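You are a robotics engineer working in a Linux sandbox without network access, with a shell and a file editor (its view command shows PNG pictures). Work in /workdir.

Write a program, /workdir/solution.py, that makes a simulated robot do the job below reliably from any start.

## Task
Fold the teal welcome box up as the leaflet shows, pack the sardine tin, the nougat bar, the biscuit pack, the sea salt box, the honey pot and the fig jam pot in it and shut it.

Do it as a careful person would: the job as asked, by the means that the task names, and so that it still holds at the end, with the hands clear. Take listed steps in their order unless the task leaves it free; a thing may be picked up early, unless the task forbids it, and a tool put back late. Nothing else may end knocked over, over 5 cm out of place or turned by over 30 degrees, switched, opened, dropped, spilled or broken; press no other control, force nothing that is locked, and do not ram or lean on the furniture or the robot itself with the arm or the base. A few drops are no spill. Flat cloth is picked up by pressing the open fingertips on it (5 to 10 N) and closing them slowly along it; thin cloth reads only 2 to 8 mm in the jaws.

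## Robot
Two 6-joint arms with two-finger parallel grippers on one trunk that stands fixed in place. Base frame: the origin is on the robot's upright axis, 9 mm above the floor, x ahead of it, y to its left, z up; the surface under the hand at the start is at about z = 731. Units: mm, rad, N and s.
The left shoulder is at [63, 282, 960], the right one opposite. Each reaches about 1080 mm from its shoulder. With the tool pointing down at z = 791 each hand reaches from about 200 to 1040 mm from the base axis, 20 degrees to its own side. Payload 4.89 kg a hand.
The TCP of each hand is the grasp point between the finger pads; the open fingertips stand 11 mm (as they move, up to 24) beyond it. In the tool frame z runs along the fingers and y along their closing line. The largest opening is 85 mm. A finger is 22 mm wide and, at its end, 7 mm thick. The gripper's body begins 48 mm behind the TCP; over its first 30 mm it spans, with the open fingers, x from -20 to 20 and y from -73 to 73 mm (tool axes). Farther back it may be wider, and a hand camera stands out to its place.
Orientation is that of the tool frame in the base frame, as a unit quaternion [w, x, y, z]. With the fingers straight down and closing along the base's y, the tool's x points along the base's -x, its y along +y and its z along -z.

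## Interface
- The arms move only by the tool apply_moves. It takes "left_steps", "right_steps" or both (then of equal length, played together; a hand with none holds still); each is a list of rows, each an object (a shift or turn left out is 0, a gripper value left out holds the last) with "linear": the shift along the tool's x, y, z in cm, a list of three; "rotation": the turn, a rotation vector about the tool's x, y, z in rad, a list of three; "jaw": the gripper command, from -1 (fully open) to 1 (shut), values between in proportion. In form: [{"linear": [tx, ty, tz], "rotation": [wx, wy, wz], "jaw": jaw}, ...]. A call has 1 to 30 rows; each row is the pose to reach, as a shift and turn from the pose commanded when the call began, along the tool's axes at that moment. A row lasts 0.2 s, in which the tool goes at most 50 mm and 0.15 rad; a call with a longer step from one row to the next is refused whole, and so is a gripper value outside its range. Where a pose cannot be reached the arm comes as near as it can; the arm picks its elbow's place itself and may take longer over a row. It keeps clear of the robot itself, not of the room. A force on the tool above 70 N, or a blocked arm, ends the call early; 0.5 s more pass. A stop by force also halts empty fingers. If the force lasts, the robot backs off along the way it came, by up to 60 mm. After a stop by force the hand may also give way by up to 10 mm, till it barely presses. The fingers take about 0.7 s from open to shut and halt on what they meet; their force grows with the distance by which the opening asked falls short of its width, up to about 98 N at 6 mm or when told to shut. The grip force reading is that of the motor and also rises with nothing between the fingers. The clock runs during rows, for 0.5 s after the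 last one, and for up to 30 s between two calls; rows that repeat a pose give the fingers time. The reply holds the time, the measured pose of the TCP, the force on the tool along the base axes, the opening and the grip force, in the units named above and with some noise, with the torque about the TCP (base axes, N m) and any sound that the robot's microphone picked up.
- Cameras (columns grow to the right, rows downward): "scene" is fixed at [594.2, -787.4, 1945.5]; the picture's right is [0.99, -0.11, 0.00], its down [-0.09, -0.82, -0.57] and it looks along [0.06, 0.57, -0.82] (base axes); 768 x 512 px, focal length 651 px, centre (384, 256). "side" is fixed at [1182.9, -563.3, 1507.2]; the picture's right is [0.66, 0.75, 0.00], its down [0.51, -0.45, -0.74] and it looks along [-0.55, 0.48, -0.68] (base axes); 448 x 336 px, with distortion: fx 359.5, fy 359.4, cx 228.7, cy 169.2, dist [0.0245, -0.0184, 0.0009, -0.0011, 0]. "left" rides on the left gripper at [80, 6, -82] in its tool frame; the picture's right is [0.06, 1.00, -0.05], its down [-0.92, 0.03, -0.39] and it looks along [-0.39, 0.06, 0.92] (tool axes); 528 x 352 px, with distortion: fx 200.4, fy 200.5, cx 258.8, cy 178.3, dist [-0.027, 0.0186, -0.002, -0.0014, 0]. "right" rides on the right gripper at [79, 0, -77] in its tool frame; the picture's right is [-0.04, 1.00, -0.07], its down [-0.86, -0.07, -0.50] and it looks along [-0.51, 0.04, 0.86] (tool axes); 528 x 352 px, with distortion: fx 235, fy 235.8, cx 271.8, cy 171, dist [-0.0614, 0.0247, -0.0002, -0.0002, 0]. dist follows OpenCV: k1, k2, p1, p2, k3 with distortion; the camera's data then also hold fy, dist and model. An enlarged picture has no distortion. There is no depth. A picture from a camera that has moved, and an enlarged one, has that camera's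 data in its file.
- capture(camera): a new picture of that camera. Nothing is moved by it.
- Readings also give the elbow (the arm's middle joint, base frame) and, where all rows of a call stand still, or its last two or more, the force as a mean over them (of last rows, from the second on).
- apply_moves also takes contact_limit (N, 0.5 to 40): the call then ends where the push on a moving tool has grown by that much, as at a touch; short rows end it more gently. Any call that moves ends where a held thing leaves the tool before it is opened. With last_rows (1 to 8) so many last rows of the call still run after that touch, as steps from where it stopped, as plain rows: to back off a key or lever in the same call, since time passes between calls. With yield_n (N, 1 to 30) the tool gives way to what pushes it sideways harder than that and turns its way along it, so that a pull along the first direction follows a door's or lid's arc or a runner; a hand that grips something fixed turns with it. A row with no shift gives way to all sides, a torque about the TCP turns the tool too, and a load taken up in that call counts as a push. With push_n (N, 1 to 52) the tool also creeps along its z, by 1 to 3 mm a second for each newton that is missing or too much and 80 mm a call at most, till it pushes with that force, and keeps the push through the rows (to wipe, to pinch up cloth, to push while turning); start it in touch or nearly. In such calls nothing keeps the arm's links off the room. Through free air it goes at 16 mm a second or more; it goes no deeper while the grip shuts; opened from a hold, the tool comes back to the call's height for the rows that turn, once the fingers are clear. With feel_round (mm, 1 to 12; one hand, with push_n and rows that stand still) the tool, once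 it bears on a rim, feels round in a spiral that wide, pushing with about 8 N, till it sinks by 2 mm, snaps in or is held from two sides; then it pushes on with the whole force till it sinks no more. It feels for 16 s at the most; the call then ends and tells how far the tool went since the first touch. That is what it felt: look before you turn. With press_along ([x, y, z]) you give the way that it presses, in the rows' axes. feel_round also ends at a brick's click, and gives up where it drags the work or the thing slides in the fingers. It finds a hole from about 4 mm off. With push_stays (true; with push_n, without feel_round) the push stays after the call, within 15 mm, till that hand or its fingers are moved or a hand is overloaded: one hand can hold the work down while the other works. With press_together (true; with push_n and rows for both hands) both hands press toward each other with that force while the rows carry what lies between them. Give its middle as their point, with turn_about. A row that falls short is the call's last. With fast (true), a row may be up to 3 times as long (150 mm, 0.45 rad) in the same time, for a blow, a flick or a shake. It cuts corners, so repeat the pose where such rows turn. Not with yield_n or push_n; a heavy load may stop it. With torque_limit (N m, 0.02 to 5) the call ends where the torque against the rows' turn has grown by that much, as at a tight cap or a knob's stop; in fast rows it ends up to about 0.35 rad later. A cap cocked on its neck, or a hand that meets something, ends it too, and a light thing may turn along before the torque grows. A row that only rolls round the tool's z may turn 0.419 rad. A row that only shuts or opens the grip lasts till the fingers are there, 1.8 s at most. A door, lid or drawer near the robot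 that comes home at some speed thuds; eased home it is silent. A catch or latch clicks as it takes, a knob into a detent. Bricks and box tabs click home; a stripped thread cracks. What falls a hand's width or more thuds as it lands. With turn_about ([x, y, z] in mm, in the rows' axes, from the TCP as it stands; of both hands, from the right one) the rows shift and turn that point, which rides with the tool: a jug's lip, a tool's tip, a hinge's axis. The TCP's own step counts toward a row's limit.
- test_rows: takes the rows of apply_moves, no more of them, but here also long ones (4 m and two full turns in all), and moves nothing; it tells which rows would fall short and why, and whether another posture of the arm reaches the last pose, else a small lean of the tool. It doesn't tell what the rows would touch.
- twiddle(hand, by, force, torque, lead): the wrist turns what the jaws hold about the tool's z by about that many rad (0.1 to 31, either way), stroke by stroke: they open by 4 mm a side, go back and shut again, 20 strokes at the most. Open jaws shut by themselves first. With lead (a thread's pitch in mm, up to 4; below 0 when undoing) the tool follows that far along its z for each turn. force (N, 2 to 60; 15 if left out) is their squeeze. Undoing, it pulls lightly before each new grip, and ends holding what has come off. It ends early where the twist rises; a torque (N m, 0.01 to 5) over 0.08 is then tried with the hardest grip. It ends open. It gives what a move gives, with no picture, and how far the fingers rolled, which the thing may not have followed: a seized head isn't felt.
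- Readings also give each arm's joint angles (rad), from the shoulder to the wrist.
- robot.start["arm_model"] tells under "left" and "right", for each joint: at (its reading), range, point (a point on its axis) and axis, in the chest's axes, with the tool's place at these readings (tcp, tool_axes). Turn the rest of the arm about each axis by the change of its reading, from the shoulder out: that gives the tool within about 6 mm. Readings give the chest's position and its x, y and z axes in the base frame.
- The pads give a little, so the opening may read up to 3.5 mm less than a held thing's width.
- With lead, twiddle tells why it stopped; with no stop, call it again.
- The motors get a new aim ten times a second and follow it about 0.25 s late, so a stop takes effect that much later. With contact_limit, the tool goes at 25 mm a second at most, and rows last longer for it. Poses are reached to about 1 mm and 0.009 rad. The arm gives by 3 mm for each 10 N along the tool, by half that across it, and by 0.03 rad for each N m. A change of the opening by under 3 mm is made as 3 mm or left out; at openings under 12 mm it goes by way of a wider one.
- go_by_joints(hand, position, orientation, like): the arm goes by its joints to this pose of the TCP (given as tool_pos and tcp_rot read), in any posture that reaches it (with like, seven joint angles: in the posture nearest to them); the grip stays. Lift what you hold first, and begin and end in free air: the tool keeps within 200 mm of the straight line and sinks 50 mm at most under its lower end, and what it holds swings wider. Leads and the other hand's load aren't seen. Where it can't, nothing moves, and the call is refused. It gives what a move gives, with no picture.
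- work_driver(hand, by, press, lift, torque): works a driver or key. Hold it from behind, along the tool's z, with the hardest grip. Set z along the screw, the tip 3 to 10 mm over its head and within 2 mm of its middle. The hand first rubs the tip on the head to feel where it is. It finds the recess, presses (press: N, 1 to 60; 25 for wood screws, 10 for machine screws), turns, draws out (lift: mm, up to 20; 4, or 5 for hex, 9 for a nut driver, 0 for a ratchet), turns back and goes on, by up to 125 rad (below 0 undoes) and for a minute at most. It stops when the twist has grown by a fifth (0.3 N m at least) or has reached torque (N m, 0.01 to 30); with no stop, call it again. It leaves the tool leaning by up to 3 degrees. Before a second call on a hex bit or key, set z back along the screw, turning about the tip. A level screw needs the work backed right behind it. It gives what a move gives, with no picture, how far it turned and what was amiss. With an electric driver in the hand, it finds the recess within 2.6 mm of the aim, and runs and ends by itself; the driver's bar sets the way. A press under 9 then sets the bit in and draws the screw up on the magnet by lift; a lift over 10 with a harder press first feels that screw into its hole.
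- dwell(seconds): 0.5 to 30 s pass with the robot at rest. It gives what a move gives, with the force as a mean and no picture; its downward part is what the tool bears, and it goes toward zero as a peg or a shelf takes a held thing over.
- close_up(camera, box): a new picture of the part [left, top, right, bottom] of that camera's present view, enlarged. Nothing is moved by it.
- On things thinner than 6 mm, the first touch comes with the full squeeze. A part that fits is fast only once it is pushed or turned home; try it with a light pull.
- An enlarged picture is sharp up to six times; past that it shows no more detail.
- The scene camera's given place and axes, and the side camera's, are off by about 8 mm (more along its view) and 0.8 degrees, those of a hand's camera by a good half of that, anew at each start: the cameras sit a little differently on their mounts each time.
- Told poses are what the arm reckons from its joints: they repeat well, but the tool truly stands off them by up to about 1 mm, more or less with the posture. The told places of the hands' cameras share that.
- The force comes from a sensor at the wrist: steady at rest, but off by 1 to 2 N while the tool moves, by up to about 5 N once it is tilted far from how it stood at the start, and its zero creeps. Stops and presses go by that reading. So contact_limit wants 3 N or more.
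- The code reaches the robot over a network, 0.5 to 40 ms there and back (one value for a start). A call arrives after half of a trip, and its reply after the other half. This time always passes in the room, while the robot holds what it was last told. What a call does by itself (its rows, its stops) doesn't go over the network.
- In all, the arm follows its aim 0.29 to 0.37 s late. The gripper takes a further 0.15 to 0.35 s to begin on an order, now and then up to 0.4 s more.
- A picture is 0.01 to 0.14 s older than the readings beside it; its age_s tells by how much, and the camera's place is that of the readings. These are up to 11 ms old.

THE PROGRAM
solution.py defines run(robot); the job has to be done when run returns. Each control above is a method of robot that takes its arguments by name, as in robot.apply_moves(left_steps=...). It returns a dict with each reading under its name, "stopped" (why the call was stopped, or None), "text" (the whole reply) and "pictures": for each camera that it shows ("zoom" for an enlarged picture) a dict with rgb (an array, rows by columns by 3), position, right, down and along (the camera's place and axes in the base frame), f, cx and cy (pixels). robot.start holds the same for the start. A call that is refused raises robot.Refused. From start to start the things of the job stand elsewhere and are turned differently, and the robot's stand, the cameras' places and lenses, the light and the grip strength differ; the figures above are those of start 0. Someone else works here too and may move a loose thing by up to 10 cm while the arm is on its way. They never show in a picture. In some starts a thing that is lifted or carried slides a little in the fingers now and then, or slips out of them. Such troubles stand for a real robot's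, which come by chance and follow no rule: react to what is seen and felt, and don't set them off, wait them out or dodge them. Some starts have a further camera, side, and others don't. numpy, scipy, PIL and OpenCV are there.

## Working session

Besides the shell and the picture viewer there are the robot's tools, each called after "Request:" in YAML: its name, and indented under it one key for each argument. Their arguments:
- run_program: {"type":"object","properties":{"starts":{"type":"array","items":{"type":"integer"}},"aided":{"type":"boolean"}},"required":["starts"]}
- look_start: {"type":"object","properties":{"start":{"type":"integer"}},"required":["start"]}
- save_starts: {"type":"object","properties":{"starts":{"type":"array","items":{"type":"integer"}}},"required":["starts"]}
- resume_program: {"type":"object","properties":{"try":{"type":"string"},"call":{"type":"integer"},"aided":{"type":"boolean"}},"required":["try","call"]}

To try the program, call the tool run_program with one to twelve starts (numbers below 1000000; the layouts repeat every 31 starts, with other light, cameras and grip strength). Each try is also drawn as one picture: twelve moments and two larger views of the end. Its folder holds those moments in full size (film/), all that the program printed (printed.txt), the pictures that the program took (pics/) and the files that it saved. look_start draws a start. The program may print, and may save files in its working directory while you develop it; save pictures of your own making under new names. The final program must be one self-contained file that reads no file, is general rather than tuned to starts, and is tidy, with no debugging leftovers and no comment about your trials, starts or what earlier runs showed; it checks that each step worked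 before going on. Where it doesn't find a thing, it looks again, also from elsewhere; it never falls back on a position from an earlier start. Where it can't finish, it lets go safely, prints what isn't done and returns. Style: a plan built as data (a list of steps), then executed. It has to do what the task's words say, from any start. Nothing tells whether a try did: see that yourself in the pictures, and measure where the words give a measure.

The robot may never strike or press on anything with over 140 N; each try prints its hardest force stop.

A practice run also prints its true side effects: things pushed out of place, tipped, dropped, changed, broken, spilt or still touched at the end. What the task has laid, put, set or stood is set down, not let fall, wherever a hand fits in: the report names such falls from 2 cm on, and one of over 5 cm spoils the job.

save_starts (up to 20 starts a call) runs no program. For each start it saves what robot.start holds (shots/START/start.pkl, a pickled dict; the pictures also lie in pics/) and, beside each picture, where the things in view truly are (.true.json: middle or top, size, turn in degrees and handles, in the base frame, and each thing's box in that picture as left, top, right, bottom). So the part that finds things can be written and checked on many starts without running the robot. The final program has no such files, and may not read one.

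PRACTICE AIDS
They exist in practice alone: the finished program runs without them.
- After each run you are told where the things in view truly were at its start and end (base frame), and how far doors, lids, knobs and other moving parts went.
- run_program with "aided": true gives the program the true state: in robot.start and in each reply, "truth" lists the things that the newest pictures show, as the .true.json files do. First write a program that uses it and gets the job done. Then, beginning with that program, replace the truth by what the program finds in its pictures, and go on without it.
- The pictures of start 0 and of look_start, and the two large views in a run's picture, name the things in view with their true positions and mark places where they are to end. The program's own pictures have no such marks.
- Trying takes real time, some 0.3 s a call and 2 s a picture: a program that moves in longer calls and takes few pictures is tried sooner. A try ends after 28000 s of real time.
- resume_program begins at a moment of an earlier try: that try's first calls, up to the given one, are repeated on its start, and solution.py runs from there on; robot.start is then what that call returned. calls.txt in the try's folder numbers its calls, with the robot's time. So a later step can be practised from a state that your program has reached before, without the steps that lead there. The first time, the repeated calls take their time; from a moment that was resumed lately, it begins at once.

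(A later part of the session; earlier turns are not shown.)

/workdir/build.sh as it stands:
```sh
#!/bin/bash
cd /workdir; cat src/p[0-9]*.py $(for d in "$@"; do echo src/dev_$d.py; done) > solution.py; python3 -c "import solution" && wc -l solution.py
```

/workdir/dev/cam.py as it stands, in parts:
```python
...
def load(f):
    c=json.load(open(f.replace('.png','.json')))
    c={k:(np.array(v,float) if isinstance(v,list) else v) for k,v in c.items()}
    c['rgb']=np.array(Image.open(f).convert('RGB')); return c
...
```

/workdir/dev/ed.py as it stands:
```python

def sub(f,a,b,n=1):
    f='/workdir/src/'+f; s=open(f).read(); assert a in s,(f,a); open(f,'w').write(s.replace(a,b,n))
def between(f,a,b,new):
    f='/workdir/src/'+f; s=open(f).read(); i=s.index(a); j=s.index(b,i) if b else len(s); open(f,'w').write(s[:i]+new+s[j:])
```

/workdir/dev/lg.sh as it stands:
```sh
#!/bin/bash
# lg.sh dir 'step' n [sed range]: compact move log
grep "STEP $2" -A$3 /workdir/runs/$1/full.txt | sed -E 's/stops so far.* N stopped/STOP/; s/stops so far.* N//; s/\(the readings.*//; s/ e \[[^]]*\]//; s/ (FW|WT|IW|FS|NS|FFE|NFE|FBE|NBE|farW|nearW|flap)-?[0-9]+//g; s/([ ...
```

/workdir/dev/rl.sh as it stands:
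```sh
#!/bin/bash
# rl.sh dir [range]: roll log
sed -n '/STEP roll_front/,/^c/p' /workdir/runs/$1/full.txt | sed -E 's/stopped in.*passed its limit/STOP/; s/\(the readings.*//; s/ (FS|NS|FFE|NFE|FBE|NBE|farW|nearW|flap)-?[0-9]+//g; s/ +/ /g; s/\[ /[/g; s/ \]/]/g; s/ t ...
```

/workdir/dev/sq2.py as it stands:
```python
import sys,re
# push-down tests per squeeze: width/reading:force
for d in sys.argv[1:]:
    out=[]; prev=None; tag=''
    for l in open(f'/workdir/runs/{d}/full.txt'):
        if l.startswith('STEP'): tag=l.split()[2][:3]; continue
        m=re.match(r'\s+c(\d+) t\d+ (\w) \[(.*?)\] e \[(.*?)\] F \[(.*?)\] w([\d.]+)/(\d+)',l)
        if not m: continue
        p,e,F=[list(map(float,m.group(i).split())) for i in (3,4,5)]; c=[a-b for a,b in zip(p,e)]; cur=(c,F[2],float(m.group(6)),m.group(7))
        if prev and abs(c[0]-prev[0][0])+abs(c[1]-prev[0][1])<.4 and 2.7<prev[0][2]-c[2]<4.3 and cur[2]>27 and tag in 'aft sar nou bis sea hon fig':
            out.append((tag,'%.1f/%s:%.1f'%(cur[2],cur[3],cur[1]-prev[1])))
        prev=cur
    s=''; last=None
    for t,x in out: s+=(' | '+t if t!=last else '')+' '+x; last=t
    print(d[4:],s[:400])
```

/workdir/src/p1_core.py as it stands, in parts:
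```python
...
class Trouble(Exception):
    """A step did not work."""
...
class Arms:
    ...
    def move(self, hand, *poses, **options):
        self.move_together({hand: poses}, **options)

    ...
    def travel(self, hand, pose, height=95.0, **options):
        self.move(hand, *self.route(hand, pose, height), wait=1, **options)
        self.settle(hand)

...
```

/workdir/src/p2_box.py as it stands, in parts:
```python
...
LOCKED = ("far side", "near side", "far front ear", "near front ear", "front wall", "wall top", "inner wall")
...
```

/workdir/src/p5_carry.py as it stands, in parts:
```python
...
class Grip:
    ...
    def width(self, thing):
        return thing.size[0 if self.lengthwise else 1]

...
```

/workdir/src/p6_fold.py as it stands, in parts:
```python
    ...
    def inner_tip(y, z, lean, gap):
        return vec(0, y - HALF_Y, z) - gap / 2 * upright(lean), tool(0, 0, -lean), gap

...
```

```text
truly, at the start (base frame, mm): teal welcome box middle [767.0, 137.0, 751.0], turned -168.0 degrees; sardine tin middle [714.0, 361.0, 761.0], turned -15.0 degrees; teal welcome box inside top [768.0, 136.0, 752.0], turned -168.0 degrees; nougat bar middle [697.0, -356.0, 761.0], turned 28.0 degrees; biscuit pack middle [828.0, 496.0, 765.0], turned 28.0 degrees; sea salt box middle [921.0, -230.0, 765.0], turned -29.0 degrees; honey pot middle [837.0, -313.0, 769.0], turned 2.0 degrees; fig jam pot middle [877.0, 403.0, 769.0], turned 139.0 degrees
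truly, at the end (base frame, mm): teal welcome box middle [756.0, 210.0, 751.0], turned -171.0 degrees; sardine tin middle [715.0, 406.0, 761.0], turned -1.0 degrees; teal welcome box inside top [756.0, 209.0, 752.0], turned -171.0 degrees; nougat bar middle [697.0, -356.0, 761.0], turned 28.0 degrees; biscuit pack middle [828.0, 496.0, 765.0], turned 28.0 degrees; sea salt box middle [921.0, -230.0, 765.0], turned -29.0 degrees; honey pot middle [837.0, -313.0, 769.0], turned 2.0 degrees; fig jam pot middle [877.0, 403.0, 769.0], turned 139.0 degrees; teal welcome box wall top middle [743.0, 293.0, 800.0], turned to 80.9 degrees (shut 90.0, open 0.0); teal welcome box right front ear middle [676.0, 282.0, 776.0], turned to 89.6 degrees (shut 90.0, open 0.0); teal welcome box front wall middle [742.0, 296.0, 776.0], turned to 89.5 degrees (shut 90.0, open 0.0); teal welcome box inner wall middle [743.0, 289.0, 777.0], turned to 98.1 degrees (shut 90.0, open 0.0); teal welcome box right side middle [660.0, 195.0, 776.0], turned to 89.2 degrees (shut 90.0, open 0.0); teal welcome box left front ear middle [809.0, 303.0, 776.0], turned to 89.6 degrees (shut 90.0, open 0.0)
truly, parts that move: teal welcome box inner wall turns from 90 (shut) to 0 (open) degrees: -0 at the start, -0 to 109.7 on the way, 98.1 at the end; teal welcome box right front ear turns from 90 (shut) to 0 (open) degrees: -0 at the start, -68.4 to 112.2 on the way, 89.6 at the end; teal welcome box wall top turns from 90 (shut) to 0 (open) degrees: -0 at the start, -0 to 98.6 on the way, 80.9 at the end; teal welcome box front wall turns from 90 (shut) to 0 (open) degrees: -0 at the start, -0 to 90.7 on the way, 89.5 at the end; teal welcome box right side turns from 90 (shut) to 0 (open) degrees: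 0 at the start, 0 to 157.9 on the way, 89.2 at the end; teal welcome box back wall turns from 90 (shut) to 0 (open) degrees: -0 at the start, -0 to 69.5 on the way, 31.6 at the end; teal welcome box right back ear turns from 90 (shut) to 0 (open) degrees: 0 at the start, -68.3 to 115.4 on the way, 84.4 at the end; teal welcome box left side turns from 90 (shut) to 0 (open) degrees: 0 at the start, 0 to 156.3 on the way, 89.4 at the end
Trying again: stopped in row 17 (right hand): the force on the tool passed its limit at 70 N (the readings are from after the stop); the commanded pose is now the measured one.
Stopped: the box is not seen clearly. Not done: fold the flap; pack the sardine tin; pack the nougat bar; pack the biscuit pack; pack the sea salt box; pack the honey pot; pack the fig jam pot; shut the lid; leave the box clear of the table's edge.

start 40: the program ran to its end; ended at 858 s after 484 calls; force stops 0; side effects: none; picture: runs/067_start40/film.png
truly, at the start (base frame, mm): teal welcome box middle [772.0, 17.0, 740.0], turned 175.0 degrees; sardine tin middle [690.0, 272.0, 749.0], turned 71.0 degrees; teal welcome box inside top [772.0, 15.0, 741.0], turned 175.0 degrees; nougat bar middle [921.0, -416.0, 749.0], turned 34.0 degrees; biscuit pack middle [1007.0, -448.0, 753.0], turned -17.0 degrees; sea salt box middle [799.0, -402.0, 756.0], turned 175.0 degrees; honey pot middle [813.0, 265.0, 758.0], turned 157.0 degrees; fig jam pot middle [655.0, 383.0, 758.0], turned 93.0 degrees; teal welcome box lid flap middle [743.0, -301.0, 740.0], turned to 0.0 degrees (shut 90.0, open 0.0); teal welcome box right lid wing middle [641.0, -193.0, 740.0], turned to 0.0 degrees (shut 90.0, open 0.0); teal welcome box lid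 middle [752.0, -199.0, 740.0], turned to 0.0 degrees (shut 90.0, open 0.0); teal welcome box right front ear middle [661.0, 140.0, 740.0], turned to -0.0 degrees (shut 90.0, open 0.0); teal welcome box inner wall middle [787.0, 183.0, 740.0], turned to -0.0 degrees (shut 90.0, open 0.0); teal welcome box wall top middle [784.0, 156.0, 740.0], turned to -0.0 degrees (shut 90.0, open 0.0); teal welcome box front wall middle [782.0, 128.0, 740.0], turned to -0.0 degrees (shut 90.0, open 0.0); teal welcome box left lid wing middle [862.0, -213.0, 740.0], turned to 0.0 degrees (shut 90.0, open 0.0)
truly, at the end (base frame, mm): teal welcome box middle [738.0, -12.0, 740.0], turned 176.0 degrees; sardine tin middle [783.0, 20.0, 752.0], turned -5.0 degrees; nougat bar middle [757.0, -74.0, 752.0], turned -4.0 degrees; biscuit pack middle [692.0, 25.0, 756.0], turned -5.0 degrees; honey pot middle [792.0, -33.0, 761.0], turned 78.0 degrees; fig jam pot middle [732.0, -28.0, 761.0], turned 78.0 degrees
truly, parts that move: teal welcome box lid flap turns from 90 (shut) to 0 (open) degrees: 0 at the start, -1.2 to 115.9 on the way, 87.2 at the end; teal welcome box right lid wing turns from 90 (shut) to 0 (open) degrees: 0 at the start, 0 to 102 on the way, 87.7 at the end; teal welcome box lid turns from 90 (shut) to 0 (open) degrees: 0 at the start, -0.6 to 92.4 on the way, 92.4 at the end; teal welcome box right front ear turns from 90 (shut) to 0 (open) degrees: -0 at the start, -70.2 to 112.4 on the way, 89.6 at the end; teal welcome box inner wall turns from 90 (shut) to 0 (open) degrees: -0 at the start, -0 to 109.9 on the way, 98.1 at the end; teal welcome box wall top turns from 90 (shut) to 0 (open) degrees: -0 at the start, -0 to 98.9 on the way, 80.9 at the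 end; teal welcome box front wall turns from 90 (shut) to 0 (open) degrees: -0 at the start, -0 to 90.8 on the way, 89.5 at the end; teal welcome box left lid wing turns from 90 (shut) to 0 (open) degrees: 0 at the start, 0 to 145.3 on the way, 90.1 at the end
The box is folded, packed and shut.

start 42: the program ran to its end; ended at 942 s after 535 calls; force stops 0; side effects: none; picture: runs/067_start42/film.png
truly, at the start (base frame, mm): teal welcome box middle [718.0, 46.0, 747.0], turned 161.0 degrees; sardine tin middle [975.0, -193.0, 756.0], turned 29.0 degrees; teal welcome box inside top [717.0, 45.0, 748.0], turned 161.0 degrees; nougat bar middle [738.0, -381.0, 757.0], turned 39.0 degrees; biscuit pack middle [616.0, 556.0, 760.0], turned 8.0 degrees; sea salt box middle [924.0, -318.0, 761.0], turned 158.0 degrees; honey pot middle [577.0, 396.0, 763.0], turned -145.0 degrees; fig jam pot middle [865.0, 409.0, 763.0], turned 156.0 degrees; teal welcome box right front ear middle [640.0, 192.0, 747.0], turned to -0.0 degrees (shut 90.0, open 0.0); teal welcome box inner wall middle [772.0, 204.0, 747.0], turned to -0.0 degrees (shut 90.0, open 0.0); teal welcome box wall top middle [763.0, 178.0, 747.0], turned to -0.0 degrees (shut 90.0, open 0.0); teal welcome box front wall middle [754.0, 152.0, 747.0], turned to -0.0 degrees (shut 90.0, open 0.0); teal welcome box right side middle [603.0, 86.0, 747.0], turned to 0.0 degrees (shut 90.0, open 0.0); tennis ball middle [729.0, 533.0, 782.0], turned -78.0 degrees; grey lost property dish middle [729.0, 533.0, 758.0], turned -78.0 degrees; teal welcome box left front ear middle [869.0, 113.0, 747.0], turned to -0.0 degrees (shut 90.0, open 0.0)
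truly, at the end (base frame, mm): teal welcome box middle [721.0, 55.0, 747.0], turned 162.0 degrees; sardine tin middle [770.0, 72.0, 759.0], turned -19.0 degrees; teal welcome box inside top [720.0, 53.0, 748.0], turned 162.0 degrees; biscuit pack middle [682.0, 103.0, 763.0], turned -19.0 degrees; sea salt box middle [656.0, 38.0, 764.0], turned 161.0 degrees; honey pot middle [767.0, 21.0, 766.0], turned 113.0 degrees; fig jam pot middle [712.0, 38.0, 766.0], turned -165.0 degrees; tennis ball middle [729.0, 533.0, 782.0], turned -78.0 degrees; grey lost property dish middle [729.0, 533.0, 758.0], turned -78.0 degrees; teal welcome box right front ear middle [683.0, 156.0, 772.0], turned to 89.6 degrees (shut 90.0, open 0.0); teal welcome box wall top middle [747.0, 134.0, 796.0], turned to 80.9 degrees (shut 90.0, open 0.0)
truly, parts that move: teal welcome box right front ear turns from 90 (shut) to 0 (open) degrees: -0 at the start, -62.7 to 112.7 on the way, 89.6 at the end; teal welcome box inner wall turns from 90 (shut) to 0 (open) degrees: -0 at the start, -0 to 108.9 on the way, 98.2 at the end; teal welcome box wall top turns from 90 (shut) to 0 (open) degrees: -0 at the start, -0 to 98.5 on the way, 80.9 at the end; teal welcome box front wall turns from 90 (shut) to 0 (open) degrees: -0 at the start, -0 to 90.6 on the way, 89.5 at the end; teal welcome box right side turns from 90 (shut) to 0 (open) degrees: 0 at the start, 0 to 157 on the way, 89.2 at the end; teal welcome box left front ear turns from 90 (shut) to 0 (open) degrees: -0 at the start, -53 to 113.1 on the way, 89.6 at the end; teal welcome box lid flap turns from 90 (shut) to 0 (open) degrees: 0 at the start, -2.7 to 116.4 on the way, 87.4 at the end; teal welcome box lid turns from 90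 (shut) to 0 (open) degrees: 0 at the start, 0 to 92.2 on the way, 92.2 at the end
Trying again: the inner wall's tabs did not click home.
The box is folded, packed and shut.

start 43: the program ran to its end; ended at 943 s after 518 calls; force stops 0; side effects: none; picture: runs/067_start43/film.png
truly, at the start (base frame, mm): teal welcome box middle [787.0, 23.0, 745.0], turned 163.0 degrees; sardine tin middle [740.0, -367.0, 755.0], turned -17.0 degrees; teal welcome box inside top [787.0, 22.0, 746.0], turned 163.0 degrees; nougat bar middle [630.0, -375.0, 755.0], turned -140.0 degrees; biscuit pack middle [736.0, 294.0, 759.0], turned -6.0 degrees; sea salt box middle [847.0, 332.0, 760.0], turned -23.0 degrees; honey pot middle [821.0, 241.0, 762.0], turned 21.0 degrees; fig jam pot middle [986.0, -350.0, 762.0], turned -27.0 degrees; teal welcome box lid flap middle [693.0, -281.0, 745.0], turned to 0.0 degrees (shut 90.0, open 0.0); teal welcome box right lid wing middle [616.0, -154.0, 745.0], turned to 0.0 degrees (shut 90.0, open 0.0); teal welcome box lid middle [723.0, -184.0, 745.0], turned to 0.0 degrees (shut 90.0, open 0.0); teal welcome box left lid wing middle [828.0, -220.0, 745.0], turned to 0.0 degrees (shut 90.0, open 0.0); teal welcome box right front ear middle [705.0, 167.0, 745.0], turned to -0.0 degrees (shut 90.0, open 0.0); teal welcome box right back ear middle [639.0, -46.0, 745.0], turned to 0.0 degrees (shut 90.0, open 0.0); teal welcome box back wall middle [754.0, -83.0, 745.0], turned to -0.0 degrees (shut 90.0, open 0.0); teal welcome box right side middle [672.0, 59.0, 745.0], turned to 0.0 degrees (shut 90.0, open 0.0)
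truly, at the end (base frame, mm): teal welcome box middle [767.0, 5.0, 745.0], turned 147.0 degrees; sardine tin middle [818.0, 9.0, 758.0], turned -33.0 degrees; teal welcome box inside top [766.0, 4.0, 746.0], turned 147.0 degrees; nougat bar middle [753.0, -62.0, 758.0], turned 147.0 degrees; biscuit pack middle [742.0, 61.0, 762.0], turned -33.0 degrees; sea salt box middle [701.0, 3.0, 763.0], turned -32.0 degrees; honey pot middle [803.0, -42.0, 765.0], turned 96.0 degrees; fig jam pot middle [753.0, -11.0, 765.0], turned 1.0 degrees
truly, parts that move: teal welcome box lid flap turns from 90 (shut) to 0 (open) degrees: 0 at the start, -3 to 115.1 on the way, 90.1 at the end; teal welcome box right lid wing turns from 90 (shut) to 0 (open) degrees: 0 at the start, 0 to 87.7 on the way, 87.7 at the end; teal welcome box lid turns from 90 (shut) to 0 (open) degrees: 0 at the start, 0 to 90 on the way, 90 at the end; teal welcome box left lid wing turns from 90 (shut) to 0 (open) degrees: 0 at the start, 0 to 107.7 on the way, 87.8 at the end; teal welcome box right front ear turns from 90 (shut) to 0 (open) degrees: -0 at the start, -63.2 to 112.6 on the way, 89.6 at the end; teal welcome box right back ear turns from 90 (shut) to 0 (open) degrees: 0 at the start, -63.2 to 115.5 on the way, 83 at the end; teal welcome box back wall turns from 90 (shut) to 0 (open) degrees: -0 at the start, -0.1 to 90.5 on the way, 89.9 at the end; teal welcome box right side turns from 90 (shut) to 0 (open) degrees: 0 at the start, 0 to 157.1 on the way, 89.1 at the end
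Trying again: the inner wall's tabs did not click home.
The box is folded, packed and shut.

start 44: the program ran to its end; ended at 925 s after 531 calls; force stops 0; side effects: none; picture: runs/067_start44/film.png
truly, at the start (base frame, mm): teal welcome box middle [711.0, 33.0, 740.0], turned -177.0 degrees; sardine tin middle [1054.0, -274.0, 750.0], turned 179.0 degrees; teal welcome box inside top [712.0, 32.0, 741.0], turned -177.0 degrees; nougat bar middle [750.0, 278.0, 749.0], turned 88.0 degrees; biscuit pack middle [781.0, -466.0, 753.0], turned 120.0 degrees; sea salt box middle [948.0, -240.0, 756.0], turned -77.0 degrees; honey pot middle [706.0, 401.0, 758.0], turned 107.0 degrees; fig jam pot middle [630.0, 349.0, 758.0], turned -138.0 degrees; teal welcome box right lid wing middle [613.0, -193.0, 740.0], turned to 0.0 degrees (shut 90.0, open 0.0); teal welcome box right back ear middle [597.0, -84.0, 740.0], turned to 0.0 degrees (shut 90.0, open 0.0); teal welcome box lid middle [723.0, -184.0, 740.0], turned to 0.0 degrees (shut 90.0, open 0.0); teal welcome box lid flap middle [729.0, -285.0, 740.0], turned to 0.0 degrees (shut 90.0, open 0.0); teal welcome box back wall middle [718.0, -78.0, 740.0], turned to -0.0 degrees (shut 90.0, open 0.0); teal welcome box right front ear middle [584.0, 139.0, 740.0], turned to -0.0 degrees (shut 90.0, open 0.0); teal welcome box right side middle [590.0, 27.0, 740.0], turned to -0.0 degrees (shut 90.0, open 0.0); teal welcome box left lid wing middle [834.0, -181.0, 740.0], turned to 0.0 degrees (shut 90.0, open 0.0)
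truly, at the end (base frame, mm): teal welcome box middle [711.0, 22.0, 740.0], turned -169.0 degrees; sardine tin middle [745.0, 67.0, 753.0], turned -170.0 degrees; teal welcome box inside top [711.0, 21.0, 741.0], turned -169.0 degrees; nougat bar middle [747.0, -33.0, 752.0], turned -169.0 degrees; biscuit pack middle [658.0, 47.0, 756.0], turned -170.0 degrees; sea salt box middle [664.0, -24.0, 759.0], turned 11.0 degrees; honey pot middle [768.0, 20.0, 761.0], turned 28.0 degrees; fig jam pot middle [711.0, 6.0, 761.0], turned -140.0 degrees; teal welcome box wall top middle [695.0, 104.0, 789.0], turned to 81.7 degrees (shut 90.0, open 0.0)
truly, parts that move: teal welcome box right lid wing turns from 90 (shut) to 0 (open) degrees: 0 at the start, 0 to 144.1 on the way, 89.8 at the end; teal welcome box right back ear turns from 90 (shut) to 0 (open) degrees: 0 at the start, -68.4 to 115.4 on the way, 84 at the end; teal welcome box lid turns from 90 (shut) to 0 (open) degrees: 0 at the start, -0.1 to 92.4 on the way, 92.4 at the end; teal welcome box lid flap turns from 90 (shut) to 0 (open) degrees: 0 at the start, -4 to 116.2 on the way, 87.2 at the end; teal welcome box back wall turns from 90 (shut) to 0 (open) degrees: -0 at the start, -0 to 90.5 on the way, 87.4 at the end; teal welcome box right front ear turns from 90 (shut) to 0 (open) degrees: -0 at the start, -68.4 to 111.9 on the way, 89.6 at the end; teal welcome box right side turns from 90 (shut) to 0 (open) degrees: -0 at the start, -0 to 158 on the way, 89.9 at the end; teal welcome box left lid wing turns from 90 (shut) to 0 (open) degrees: 0 at the start, 0 to 105.1 on the way, 87.9 at the end
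The box is folded, packed and shut.

start 45: the program ran to its end; ended at 840 s after 494 calls; force stops 0; side effects: none; picture: runs/067_start45/film.png
truly, at the start (base frame, mm): teal welcome box middle [749.0, 105.0, 749.0], turned -176.0 degrees; sardine tin middle [617.0, 453.0, 759.0], turned 1.0 degrees; teal welcome box inside top [749.0, 103.0, 751.0], turned -176.0 degrees; nougat bar middle [774.0, -381.0, 758.0], turned 84.0 degrees; biscuit pack middle [697.0, -303.0, 763.0], turned -132.0 degrees; sea salt box middle [637.0, 350.0, 763.0], turned 73.0 degrees; honey pot middle [715.0, 443.0, 767.0], turned -165.0 degrees; fig jam pot middle [987.0, -278.0, 767.0], turned 8.0 degrees; teal welcome box right lid wing middle [656.0, -124.0, 749.0], turned to 0.0 degrees (shut 90.0, open 0.0); teal welcome box lid flap middle [774.0, -213.0, 749.0], turned to 0.0 degrees (shut 90.0, open 0.0); teal welcome box lid middle [766.0, -112.0, 749.0], turned to 0.0 degrees (shut 90.0, open 0.0); teal welcome box right back ear middle [637.0, -15.0, 749.0], turned to 0.0 degrees (shut 90.0, open 0.0); teal welcome box right front ear middle [620.0, 207.0, 749.0], turned to -0.0 degrees (shut 90.0, open 0.0); teal welcome box back wall middle [758.0, -6.0, 749.0], turned to -0.0 degrees (shut 90.0, open 0.0); teal welcome box left lid wing middle [877.0, -106.0, 749.0], turned to 0.0 degrees (shut 90.0, open 0.0); teal welcome box inner wall middle [736.0, 271.0, 749.0], turned to -0.0 degrees (shut 90.0, open 0.0)
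truly, at the end (base frame, mm): teal welcome box middle [746.0, 112.0, 749.0], turned -175.0 degrees; sardine tin middle [784.0, 149.0, 762.0], turned 5.0 degrees; teal welcome box inside top [746.0, 111.0, 751.0], turned -175.0 degrees; nougat bar middle [776.0, 54.0, 761.0], turned 5.0 degrees; biscuit pack middle [692.0, 142.0, 766.0], turned -175.0 degrees; sea salt box middle [694.0, 72.0, 766.0], turned 96.0 degrees; honey pot middle [803.0, 100.0, 770.0], turned 105.0 degrees; teal welcome box wall top middle [739.0, 196.0, 799.0], turned to 80.7 degrees (shut 90.0, open 0.0); teal welcome box right front ear middle [672.0, 190.0, 774.0], turned to 89.6 degrees (shut 90.0, open 0.0); tennis ball middle [848.0, 456.0, 785.0], turned 2.0 degrees; teal welcome box front wall middle [739.0, 199.0, 774.0], turned to 89.5 degrees (shut 90.0, open 0.0); teal welcome box lid flap middle [740.0, 187.0, 779.0], turned to 87.4 degrees (shut 90.0, open 0.0); teal welcome box inner wall middle [740.0, 192.0, 775.0], turned to 98.4 degrees (shut 90.0, open 0.0); grey lost property dish middle [848.0, 456.0, 761.0], turned 2.0 degrees
truly, parts that move: teal welcome box right lid wing turns from 90 (shut) to 0 (open) degrees: 0 at the start, 0 to 103.8 on the way, 87.7 at the end; teal welcome box lid flap turns from 90 (shut) to 0 (open) degrees: 0 at the start, -1.9 to 117.1 on the way, 87.4 at the end; teal welcome box lid turns from 90 (shut) to 0 (open) degrees: 0 at the start, -0.8 to 92.1 on the way, 92.1 at the end; teal welcome box right back ear turns from 90 (shut) to 0 (open) degrees: 0 at the start, -64.9 to 115 on the way, 84.1 at the end; teal welcome box right front ear turns from 90 (shut) to 0 (open) degrees: -0 at the start, -65 to 111.7 on the way, 89.6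 at the end; teal welcome box back wall turns from 90 (shut) to 0 (open) degrees: -0 at the start, -0.1 to 90.5 on the way, 87.4 at the end; teal welcome box left lid wing turns from 90 (shut) to 0 (open) degrees: 0 at the start, 0 to 102.9 on the way, 87.7 at the end; teal welcome box inner wall turns from 90 (shut) to 0 (open) degrees: -0 at the start, -0 to 109.6 on the way, 98.4 at the end
The box is folded, packed and shut.
```

```bash
cd /workdir; dev/rl.sh 067_start37 4,26; echo; dev/rl.sh 067_start42 13,28; echo;  dev/rl.sh 067_start43 17,27; python3 dev/sq2.py 067_start35
```

```text
 c127 l [-68 40] e [-0 3] F [-1 7] w48.7/2 FW91 WT67 IW28
 c128 l [-69 34] e [0 3] F [-0 8] w45.6/2 FW91 WT77 IW34
 c129 l [-70 28] e [0 1] F [-0 4] w38.4/2 FW91 WT81 IW40
 c131 l [-73 25] e [0 1] F [2 4] w33.2/2 FW88 WT91 IW42
 c133 l [-75 23] e [0 1] F [2 4] w27.9/3 FW88 WT89 IW53
 c134 l [-71 23] e [0 0] F [0 2] w37.2/1 FW87 WT87 IW44
 c135 l [-67 18] e [0 0] F [0 2] w44.3/0 FW87 WT88 IW43
 c136 l [-68 16] e [0 1] F [0 3] w40.3/1 FW87 WT88 IW48
 c137 l [-70 14] e [0 0] F [1 3] w37.2/1 FW88 WT89 IW53
 c138 l [-71 13] e [1 0] F [0 3] w33.5/2 FW88 WT89 IW58
 c139 l [-73 11] e [0 -0] F [0 1] w29.1/2 FW89 WT93 IW60
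 c140 l [-73 4] e [-0 0] F [-1 3] w29.4/2 FW89 WT95 IW60
 c142 l [-75 3] e [-0 -0] F [-2 -0] w26.4/4 FW89 WT93 IW66
 c143 l [-75 3] e [1 -1] F [3 -0] w24.8/14 FW89 WT92 IW69
 c144 l [-76 3] e [2 -0] F [3 -0] w22.9/18 FW89 WT87 IW77
 c145 l [-78 3] e [2 -0] F [4 0] w18.9/18 FW89 WT78 IW90
 c146 l [-80 3] e [2 -0] F [5 -0] w15.2/26 FW89 WT72 IW101
 c147 l [-72 10] e [-0 0] F [-0 0] w54.9/0 FW89 WT71 IW102
 c148 l [-71 99] e [0 -0] F [0 -0] w54.9/0 FW89 WT71 IW102
 c149 r [50 75] e [-1 -27] F [-0 -0] w0.0/26 FW89 WT71 IW102
 c150 l [-169 149] e [0 -0] F [-0 -0] w26.0/0 FW89 WT71 IW102
 c151 r [57 69] e [-0 -0] F [-0 0] w0.0/27 FW89 WT71 IW102
 c155 l [-169 149] e [0 -0] F [-0 0] w26.0/0 FW89 WT71 IW102

 c129 l [-72 13] e [0 0] F [3 2] w33.6/1 FW88 WT97 IW49
 c130 l [-74 12] e [0 0] F [2 2] w30.4/1 FW89 WT97 IW54
 c131 l [-73 4] e [-0 0] F [0 2] w30.4/1 FW89 WT97 IW57
 c132 l [-75 3] e [-0 -0] F [1 1] w27.2/3 FW89 WT97 IW61
 c133 l [-75 2] e [1 -1] F [7 0] w25.6/12 FW89 WT94 IW66
 c134 l [-77 3] e [1 -0] F [8 0] w22.4/13 FW89 WT85 IW79
 c135 l [-79 3] e [1 -0] F [6 0] w18.0/14 FW89 WT76 IW93
 c136 l [-83 4] e [-0 0] F [3 0] w10.8/15 FW90 WT70 IW109
 c137 l [-84 4] e [-1 -0] F [1 0] w14.0/0 FW90 WT70 IW109
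 c138 l [-77 59] e [-0 -0] F [0 0] w0.0/23 FW90 WT70 IW109
 c139 l [-75 51] e [1 5] F [2 11] w0.0/24 FW90 WT70 IW109
 c140 l [-75 51] e [1 8] F [2 16] w0.0/24 FW90 WT70 IW109
 c141 l [-75 50] e [0 10] F [3 21] w0.0/24 FW90 WT70 IW108
 c142 l [-73 48] e [3 11] F [6 23] w0.0/24 FW90 WT70 IW108
 c143 l [-76 89] e [0 -0] F [0 -0] w0.0/23 FW90 WT70 IW108
 c144 r [49 77] e [-0 -25] F [-0 0] w0.0/22 FW90 WT70 IW108

 c131 l [-75 6] e [1 2] F [6 1] w24.7/13 FW89 WT94 IW67
 c132 l [-77 6] e [1 2] F [5 0] w21.7/15 FW89 WT85 IW80
 c133 l [-79 6] e [2 2] F [7 0] w18.2/19 FW89 WT78 IW91
 c134 l [-82 6] e [0 2] F [3 1] w10.6/16 FW90 WT70 IW109
 c135 l [-84 5] e [-1 0] F [1 -1] w14.1/0 FW90 WT70 IW109
 c136 l [-77 61] e [-1 1] F [-0 -0] w0.0/26 FW90 WT70 IW109
 c137 l [-76 52] e [-0 6] F [0 12] w0.0/26 FW90 WT70 IW109
 c138 l [-75 51] e [1 8] F [3 16] w0.0/25 FW90 WT70 IW109
 c139 l [-75 51] e [1 11] F [3 21] w0.0/26 FW90 WT70 IW109
 c140 l [-75 51] e [1 14] F [4 25] w0.0/26 FW90 WT70 IW109
 c141 l [-76 89] e [-0 -0] F [-0 -1] w0.0/26 FW90 WT70 IW109
start35  | sar 44.4/2:1.8 44.4/0:0.7 44.4/4:3.8 | nou 31.9/3:2.9 | bis 47.3/3:4.2 45.5/3:2.7 45.5/3:2.3 47.6/2:3.3
```

```bash
cd /workdir && python3 - <<'E'
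exec(open('/workdir/dev/ed.py').read())
between('p6_fold.py','    for y, gap in ((28.5, 30)','def hold_tray','''    for y in (28.5, 24.5, 20, 16, 12):
        arms.move("left", inner_tip(y, 4, 0, y + 1.5), step=8, wait=1)
        if arms.width("left") > y + 10:
            arms.move("left", inner_tip(42, 10, 0, 55), step=8, wait=3)
            arms.move("left", inner_tip(42, 100, 0, 55), step=15)
            raise Trouble("the inner wall has jammed")
    job.angles.update(dict.fromkeys(LOCKED, 90.0))
    for pull in range(4):
        for _ in range(2):
            arms.move("left", inner_tip(3.5 - pull, 4.5, 0, 3), wait=3)
            arms.move("left", inner_tip(13, 4.5, 0, 19), wait=2)
        arms.travel("left", inner_tip(10, 60, 0, 0), 65)
        for z in (46, 43, 40):
            if arms.clicks < 2:
                arms.move("left", inner_tip(10, z, 0, 0), step=3, wait=1)
        arms.move("left", inner_tip(10, 90, 0, 0), step=20)
        if arms.clicks >= 2:
            return
        arms.move("left", inner_tip(24, 90, 0, 34), wait=3)
        arms.move("left", inner_tip(24, 4.5, 0, 34), inner_tip(14, 4.5, 0, 19), step=10)
    raise Trouble("the inner wall's tabs did not click home")


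''')
E
./build.sh >/dev/null; cat dev/t13.py | head -30; python3 dev/t13.py 067_start37 | tail -5; grep '^c' runs/067_start38/full.txt | tail -5 | cut -c1-150; dev/lg.sh 067_start38 'take_lid' 60 | cut -c1-90
```

```text
import sys; sys.path.insert(0,'/workdir/dev')
from off import *
from multiprocessing import Pool
def go(d):
    R=Replay(d); S=R.shots; out=[]; A=None
    for i,h in enumerate(S[:-1]):
        if h['tag'].startswith('pack') and A is None: A=dict(h['angles'])
        if h['tag'].startswith(('find_b','map')) or h['camera']=='scene' or S[i-1]['camera']=='scene' and S[i-1]['tag']==h['tag']: continue
        three=S[i+1]['camera']=='scene' and i+2<len(S) and S[i+2]['tag']==h['tag'] and S[i+2]['camera']==OTHER[h['camera']]
        if not(three or abs(S[i+1]['frame'][1]-h['frame'][1])>1e-9): continue
        V=[R.view(k,i) for k in range(i,i+1+2*three)]; a0=A if h['tag'].startswith(('pack','shut')) else h['angles']; R.angles.update(a0); F=true_frame(S[i+2*three]['T'])
        e=lambda:'e%.0f,%.0f,%.0f'%(*F.from_base(R.arms.frame.origin)[:2],wrap(R.arms.frame.yaw-F.yaw))
        f0=R.arms.frame; s='%d %s:'%(i,h['tag'][:9].replace(' ','_'))
        for n,span in enumerate((0,0,120,360)):
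            W=V if n else V[:1]; R.eyes.search(W,span,30); g,t=R.eyes.fit(W,reaches=(16,10,6,3) if span else (12,6,3)); R.angles.update(a0)
            s+=' '+'+'.join('%d/%d'%x for x in zip(g,t))+' '+e()
            if g.sum()>.6*t.sum() or not three: break
            R.arms.frame=f0
        out.append(s)
    return d+' '+' | '.join(out)
if __name__=='__main__':
    for s in Pool(4).map(go,sys.argv[1:]): print(s)
067_start37 13 fold_side: 111/123 e1,0,-0 | 14 fold_side: 112/124 e0,0,-0 | 26 roll_fron: 67/172 e1,-2,-0 62/119+128/282+61/110 e0,1,-0 59/101+74/273+41/105 e-0,9,-0 60/107+74/275+43/106 e-0,9,-0 | 29 roll_fron: 67/173 e-0,-2,-1 61/115+127/282+61/111 e-0,1,-0 61/97+74/273+41/102 e-0,9,-0 60/103+74/276+43/104 e-0,9,-0
c207 t406 raise_back  BW=16/? lid=17/? | FW90 WT81 IW98 flap1 FS90 FFE90 NS89 NFE90 e0,2,-0
c215 t432 take_lid   | FW90 WT81 IW98 lid20 FFE90 NS89 NFE90 e2,-7,-0
c229 t452 far wing farW=84/86 | BW68 lid21 FS89 FBE88 farW86 NBE88 e2,-5,-0
c237 t472 near wing nearW~88/85 | WT81 IW98 BW68 lid22 farW86 NS89 nearW85 e2,-5,-0
c245 t482 fold_flap   | FW90 WT81 IW98 lid20 FS89 FFE90 NFE90 e1,-1,1
STEP take_lid after call 215
 c216 r [0 235 197] F [0 0 0] w85.1/0
 c217 r [-0 219 135] F [1 0 -0] w35.9/0 lid8
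 c218 r [-0 230 122] F [-0 1 0] w3.0/80 lid4
 c220 r [-0 95 207] F [-1 4 -10] w3.0/80
 c221 r [-0 100 204] F [0 1 -9] w3.0/79 lid4
 c222 r [-0 99 201] F [3 1 -8] w3.0/79 lid5
 c223 r [-0 100 199] F [2 1 -8] w3.0/79 lid5
 c224 r [-0 100 196] F [-0 2 -8] w3.0/79 lid5
 c225 r [-0 100 192] F [3 2 -8] w3.0/79 lid5
 c226 r [-0 100 191] F [-2 1 -7] w3.0/80 lid5
 c227 r [-1 109 187] F [-0 -2 -4] w3.0/79 lid20
 c228 l [2 -41 81] F [0 0 -0] w0.0/66 lid20
c215 take_lid | lid20 e2,-7,-0
STEP fold_wing far wing after call 229
 c230 l [-137 42 205] F [0 1 -0] w0.0/67 BW70 lid20
 c231 l [-131 148 208] F [1 0 0] w0.0/66 BW70 lid20
 c232 l [-115 84 153] F [-2 2 3] w0.0/66 BW68 lid22
 c234 l [-126 42 195] F [1 2 0] w0.0/66 BW68 lid21
 c235 l [-146 5 194] F [1 1 0] w0.0/66 BW68 lid21
c229 far wing farW=84/86 | BW68 lid21 e2,-5,-0
STEP fold_wing near wing after call 237
 c238 l [136 43 205] F [0 1 0] w0.0/66 BW68 lid21
 c239 l [131 146 208] F [1 1 0] w0.0/66 BW68 lid21
 c240 l [114 83 153] F [5 2 2] w0.0/66 BW65 lid24
 c242 l [126 42 194] F [0 1 -0] w0.0/67 BW68 lid22
 c243 l [37 5 193] F [0 1 0] w0.0/66 BW68 lid22
c237 near wing nearW~88/85 | BW68 lid22 e2,-5,-0
STEP fold_flap after call 245
 c246 l [0 -49 70] F [1 0 0] w0.0/67 lid22
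 c248 l [-0 -39 16] F [1 -0 0] w0.0/66 lid22
 c249 l [-0 -39 5] F [4 0 12] w0.0/75 lid22
 c250 l [-1 -39 5] F [3 1 21] w0.0/75 lid21
c245 fold_flap | lid20 e1,-1,1
 c255 l [-0 -40 95] F [0 0 -0] w0.0/66 lid20
 c256 r [2 106 184] F [0 0 0] w18.1/1 BW55 lid14
 c257 r [3 106 260] F [0 0 -0] w18.1/0 BW32
 c258 l [124 -293 349] F [1 1 -0] w0.0/66
 c258 r [246 497 353] F [-0 0 0] w0.0/68
```

```bash
cd /workdir && python3 dev/t13.py 067_start38 | tr '|' '\n' | tail -6; grep -n -B3 -A1 "passed its limit" runs/067_start38/full.txt | sed 's/ \+/ /g' | cut -c1-150; python3 dev/show.py 067_start38 'fold_flap' 3 0:4 | cut -c1-60
```

```text
 28 fold_side: 97/109 e0,1,0 
 29 fold_side: 99/110 e0,0,0 
 39 fold_ear_: 121/121 e-1,1,0 
 40 fold_ear_: 113/114 e-1,1,-0 
 52 fold_flap: 104/127 e-1,0,-0 
 53 fold_flap: 56/95 e-1,2,-1 31/95+81/231+36/82 e-0,2,-1 27/101+81/182+0/40 e-1,44,0 19/140+50/117+0/25 e-7,89,5
8- c12 t25 r [ 60.3 148.6 130.6] e [ 0.3 -1.4 0.6] F [-0.3 0.8 -0.3] w0.0/44 
9- c14 t29 r [ 50.4 110.5 110.5] e [0.4 0.5 0.5] F [0.2 1. 0.4] w0.0/44 
10- c16 t35 r [ 49.1 189.7 109.8] e [-0.9 -0.3 -0.2] F [ 0.6 0.4 -0.4] w0.0/44 
11: c18 t39 r [ 1.5 59.9 24. ] e [ 1.5 -0.1 10. ] F [0.8 0. 1.8] w0.0/56 stopped in row 17 (right hand): the force on the tool passed its limit at 70 
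12- c19 t44 l [ 120.9 -307.2 349.6] e [-0.8 0.1 -0.4] F [ 1.3 0.5 -0.2] w0.0/68 
52 right fold_flap  LF0 WT81 IW98 FW90 L22 RFE90 LFE90 RLW85
53 right fold_flap  LF0 IW98 FW90 WT81 LFE90 RFE90 L21 LS89 
54 scene fold_flap  LF0 IW98 FW90 WT81 LFE90 RFE90 L21 LS89 
55 left fold_flap  LF0 IW98 FW90 WT81 LFE90 RFE90 L21 LS89 B
```

View /workdir/pics/a.png

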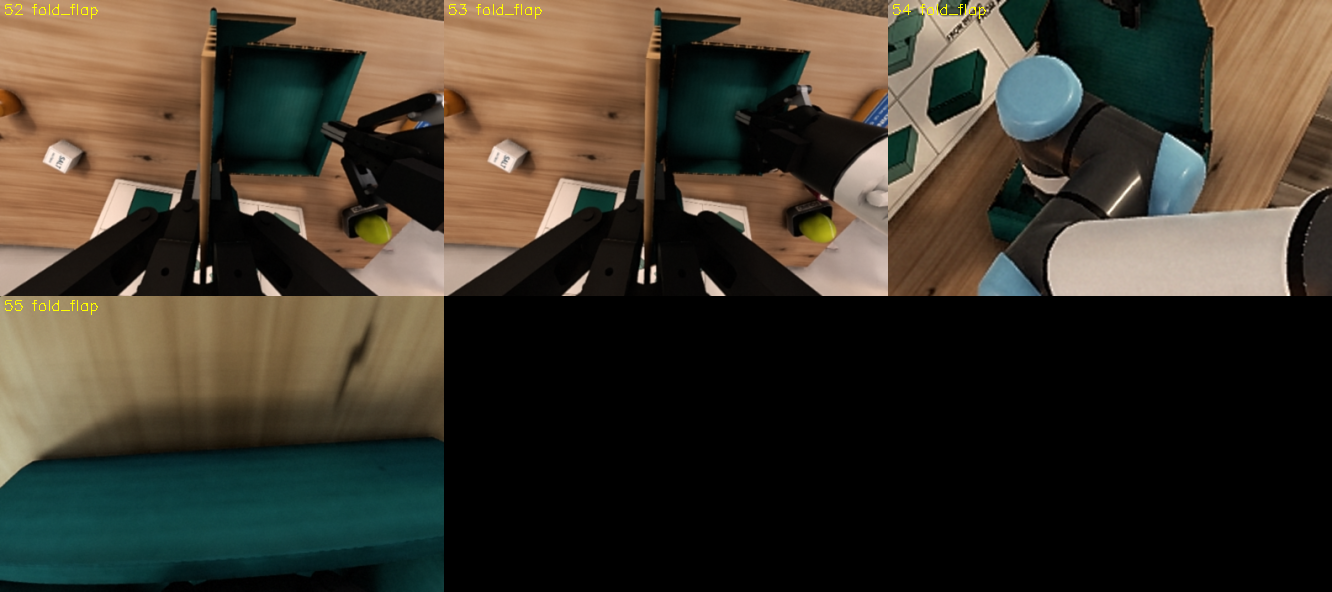

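```bash
cd /workdir && python3 - <<'E'
import pickle,glob
for d in sorted(glob.glob('runs/06[67]_*')):
    S=pickle.load(open(d+'/log.pkl','rb'))['shots']; h=S[5]
    print(d[9:], '%.1f'%(h['frame'][0][2]-h['T']['teal welcome box']['foot_top_z'][0]), end='; ')
E
echo; sed -n '/STEP pack biscuit/,$p' runs/067_start35/full.txt | sed -E 's/ (FW|WT|IW|FS|NS|FFE|NFE|flap|lid|farW|nearW|BW|FBE|NBE)[0-9]+//g; s/ +/ /g' | cut -c1-100 | sed -n '2,22p'; python3 dev/show.py 067_start35 'pack bis' 3 0:3 | cut -c1-30
```

```text
start0 0.4; start16 2.1; start19 0.0; start22 4.6; start24 3.4; start29 6.2; start5 -0.9; start8 0.5; start24 3.4; start33 3.1; start34 -6.9; start35 -9.6; start37 4.0; start38 -20.7; start39 0.8; start40 -1.1; start42 3.4; start43 -4.3; start44 -4.6; start45 0.2; 
 c290 t553 l [ 191.8 -282.1 352.9] e [-0.6 1.3 2.9] F [-1.3 -0. -0.5] w0.0/54
 c291 t558 r [-259.5 297.6 177.2] e [ 0.8 -0. -0.7] F [0.4 0.8 0.1] w85.3/0
 c293 t562 r [-288. 287.6 67.6] e [-0.8 -0.2 0.9] F [0.7 0.8 0. ] w71.3/0
 c295 t563 r [-285.8 287.7 31.8] e [ 0.5 -0.4 0.1] F [0.1 0.5 0. ] w71.3/0
 c296 t565 r [-285.8 287.6 10.9] e [ 0.5 -0.5 -0.8] F [0.3 0.3 0.4] w71.3/0
 c297 t567 r [-286.4 288.5 12.2] e [-0.1 0.5 0.5] F [-0.3 0.5 -0.2] w59.2/0
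 c298 t568 r [-286.7 288.3 12.1] e [-0.4 0.3 0.4] F [-0.1 0.7 0.1] w54.5/0
 c299 t570 r [-286.3 288.7 11.9] e [-0.1 0.6 0.2] F [-0.3 0.5 -0.1] w59.2/0
 c300 t571 r [-286.4 288.3 12.2] e [-0.1 0.2 0.5] F [-0. 0.1 -0.1] w54.5/0
 c301 t573 r [-286.2 288.5 11.9] e [0. 0.5 0.2] F [ 0.4 0.4 -0.4] w59.2/0
 c302 t574 r [-286.4 288.6 12.1] e [-0.1 0.5 0.4] F [0.3 0.3 0. ] w54.5/0
 c303 t576 r [-286.4 288.5 11.9] e [-0.2 0.4 0.2] F [0.3 0.6 0.5] w58.3/0
 c304 t577 r [-286.6 288.5 11.8] e [-0.3 0.5 0.1] F [ 0.3 0.3 -0.4] w53.1/0
 c305 t578 r [-286.3 288.4 11.4] e [-0.1 0.3 -0.3] F [0.2 0.4 0.3] w58.3/0
 c306 t580 r [-286.5 288.2 11.7] e [-0.3 0.2 -0. ] F [ 0.2 0.7 -0.1] w53.1/0
 c307 t581 r [-286.3 288.3 12.6] e [-0.1 0.2 0.9] F [ 0.2 0.5 -0.1] w57.1/0
 c308 t583 r [-286.6 288.3 12.5] e [-0.3 0.3 0.8] F [0.4 0.3 0.1] w52.5/0
 c309 t584 r [-286.4 288.7 12.5] e [-0.2 0.6 0.8] F [-0. 0.7 0.3] w57.1/0
 c310 t586 r [-286.5 288.6 11.5] e [-0.3 0.6 -0.2] F [0.1 0.4 0.6] w52.5/0
 c311 t587 r [-286.4 288.7 12.4] e [-0.1 0.6 0.7] F [0.2 0.4 0.4] w56.3/0
 c312 t588 r [-286.5 288.3 12.5] e [-0.3 0.3 0.8] F [0.3 0.3 0.1] w51.3/0
58 right pack biscuit pack LLW
59 right pack biscuit pack LLW
60 right pack biscuit pack WT8
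```

View /workdir/pics/a.png

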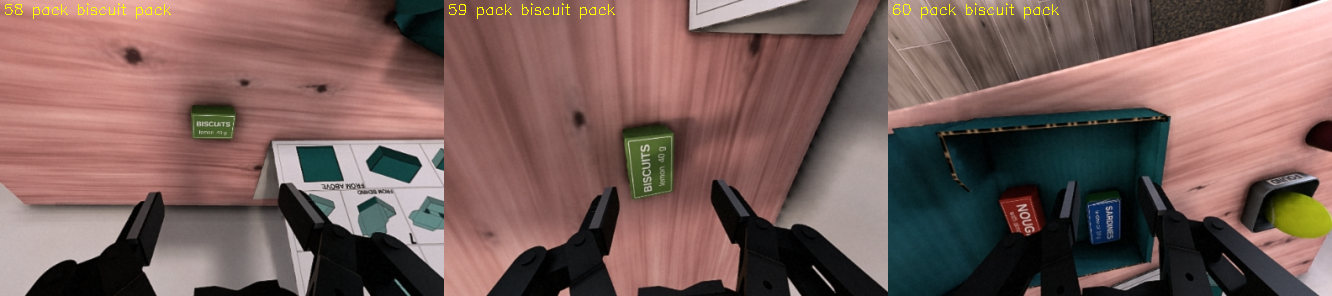

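```bash
cd /workdir && sed -n '/STEP pack biscuit/,$p' runs/067_start35/full.txt | sed -E 's/ (FW|WT|IW|FS|NS|FFE|NFE|flap|lid|farW|nearW|BW|FBE|NBE)[0-9]+//g; s/ +/ /g' | cut -c1-100 | grep -B2 -E 'w4[0-9.]+/[1-9]' | head -16; python3 - <<'E'
import pickle,numpy as np
from scipy.spatial.transform import Rotation as R
S=pickle.load(open('/workdir/runs/067_start35/log.pkl','rb'))['shots']; h=S[59]; print(h['T']['biscuit pack']); w,x,y,z=h['state']['right_tcp_rot']; print(R.from_quat([x,y,z,w]).as_matrix().round(2), h['state']['right_tool_pos'])
E
```

```text
 c332 t617 r [-286. 288.4 12.4] e [0.2 0.4 0.7] F [-0.7 -0. -0.3] w47.6/0
 c333 t618 r [-285.6 288.5 12.2] e [0.7 0.4 0.5] F [-0.1 0.4 0.1] w51.6/0
 c334 t620 r [-285.7 288.6 12.1] e [0.6 0.5 0.4] F [-0.1 0.6 -0.5] w46.7/2
 c335 t621 r [-286. 288.4 11.4] e [0.2 0.3 2.7] F [-0.6 0.5 3.7] w47.3/3
--
 c381 t698 r [-285.2 286.1 11.5] e [ 0.2 0. -0.4] F [ 0.6 0.1 -0.1] w46.4/0
 c382 t700 r [-285.1 286.2 12.3] e [0.2 0.2 0.4] F [ 1. -0. 0.] w50.5/0
 c383 t701 r [-285.4 286.1 12.3] e [-0.1 0.1 0.4] F [0.5 0.3 0.2] w45.5/1
 c384 t702 r [-285.4 286.2 10.6] e [-0.1 0.2 1.7] F [-0.2 0.6 2.9] w45.5/3
--
 c430 t777 r [-286.6 285.3 11.1] e [-0.2 -0.1 -0.6] F [0.6 0.3 0.2] w46.4/0
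 c431 t779 r [-286.6 285.4 11.9] e [-0.2 0.1 0.2] F [ 0.6 0.5 -0.2] w50.5/0
 c432 t780 r [-286.6 285.4 12. ] e [-0.1 -0. 0.2] F [ 0.3 -0.1 -0.1] w45.5/1
 c433 t781 r [-286.7 285.5 9.6] e [-0.3 0.1 0.8] F [-0.3 0.4 2.2] w45.5/3
--
 c489 t869 r [-287.1 288.4 11.8] e [-0.6 0.1 0.1] F [0. 1.2 0. ] w48.1/0
{'name': 'biscuit pack', 'centre': [985.0, -238.0, 761.0], 'size': [66.0, 44.0, 31.0], 'yaw': 97.0, 'tilt': 0, 'foot_top_z': [746.0, 777.0]}
[[-0.13  0.97  0.21]
 [ 0.99  0.12  0.02]
 [-0.01  0.21 -0.98]] [984.0, -238.1, 829.0]
```

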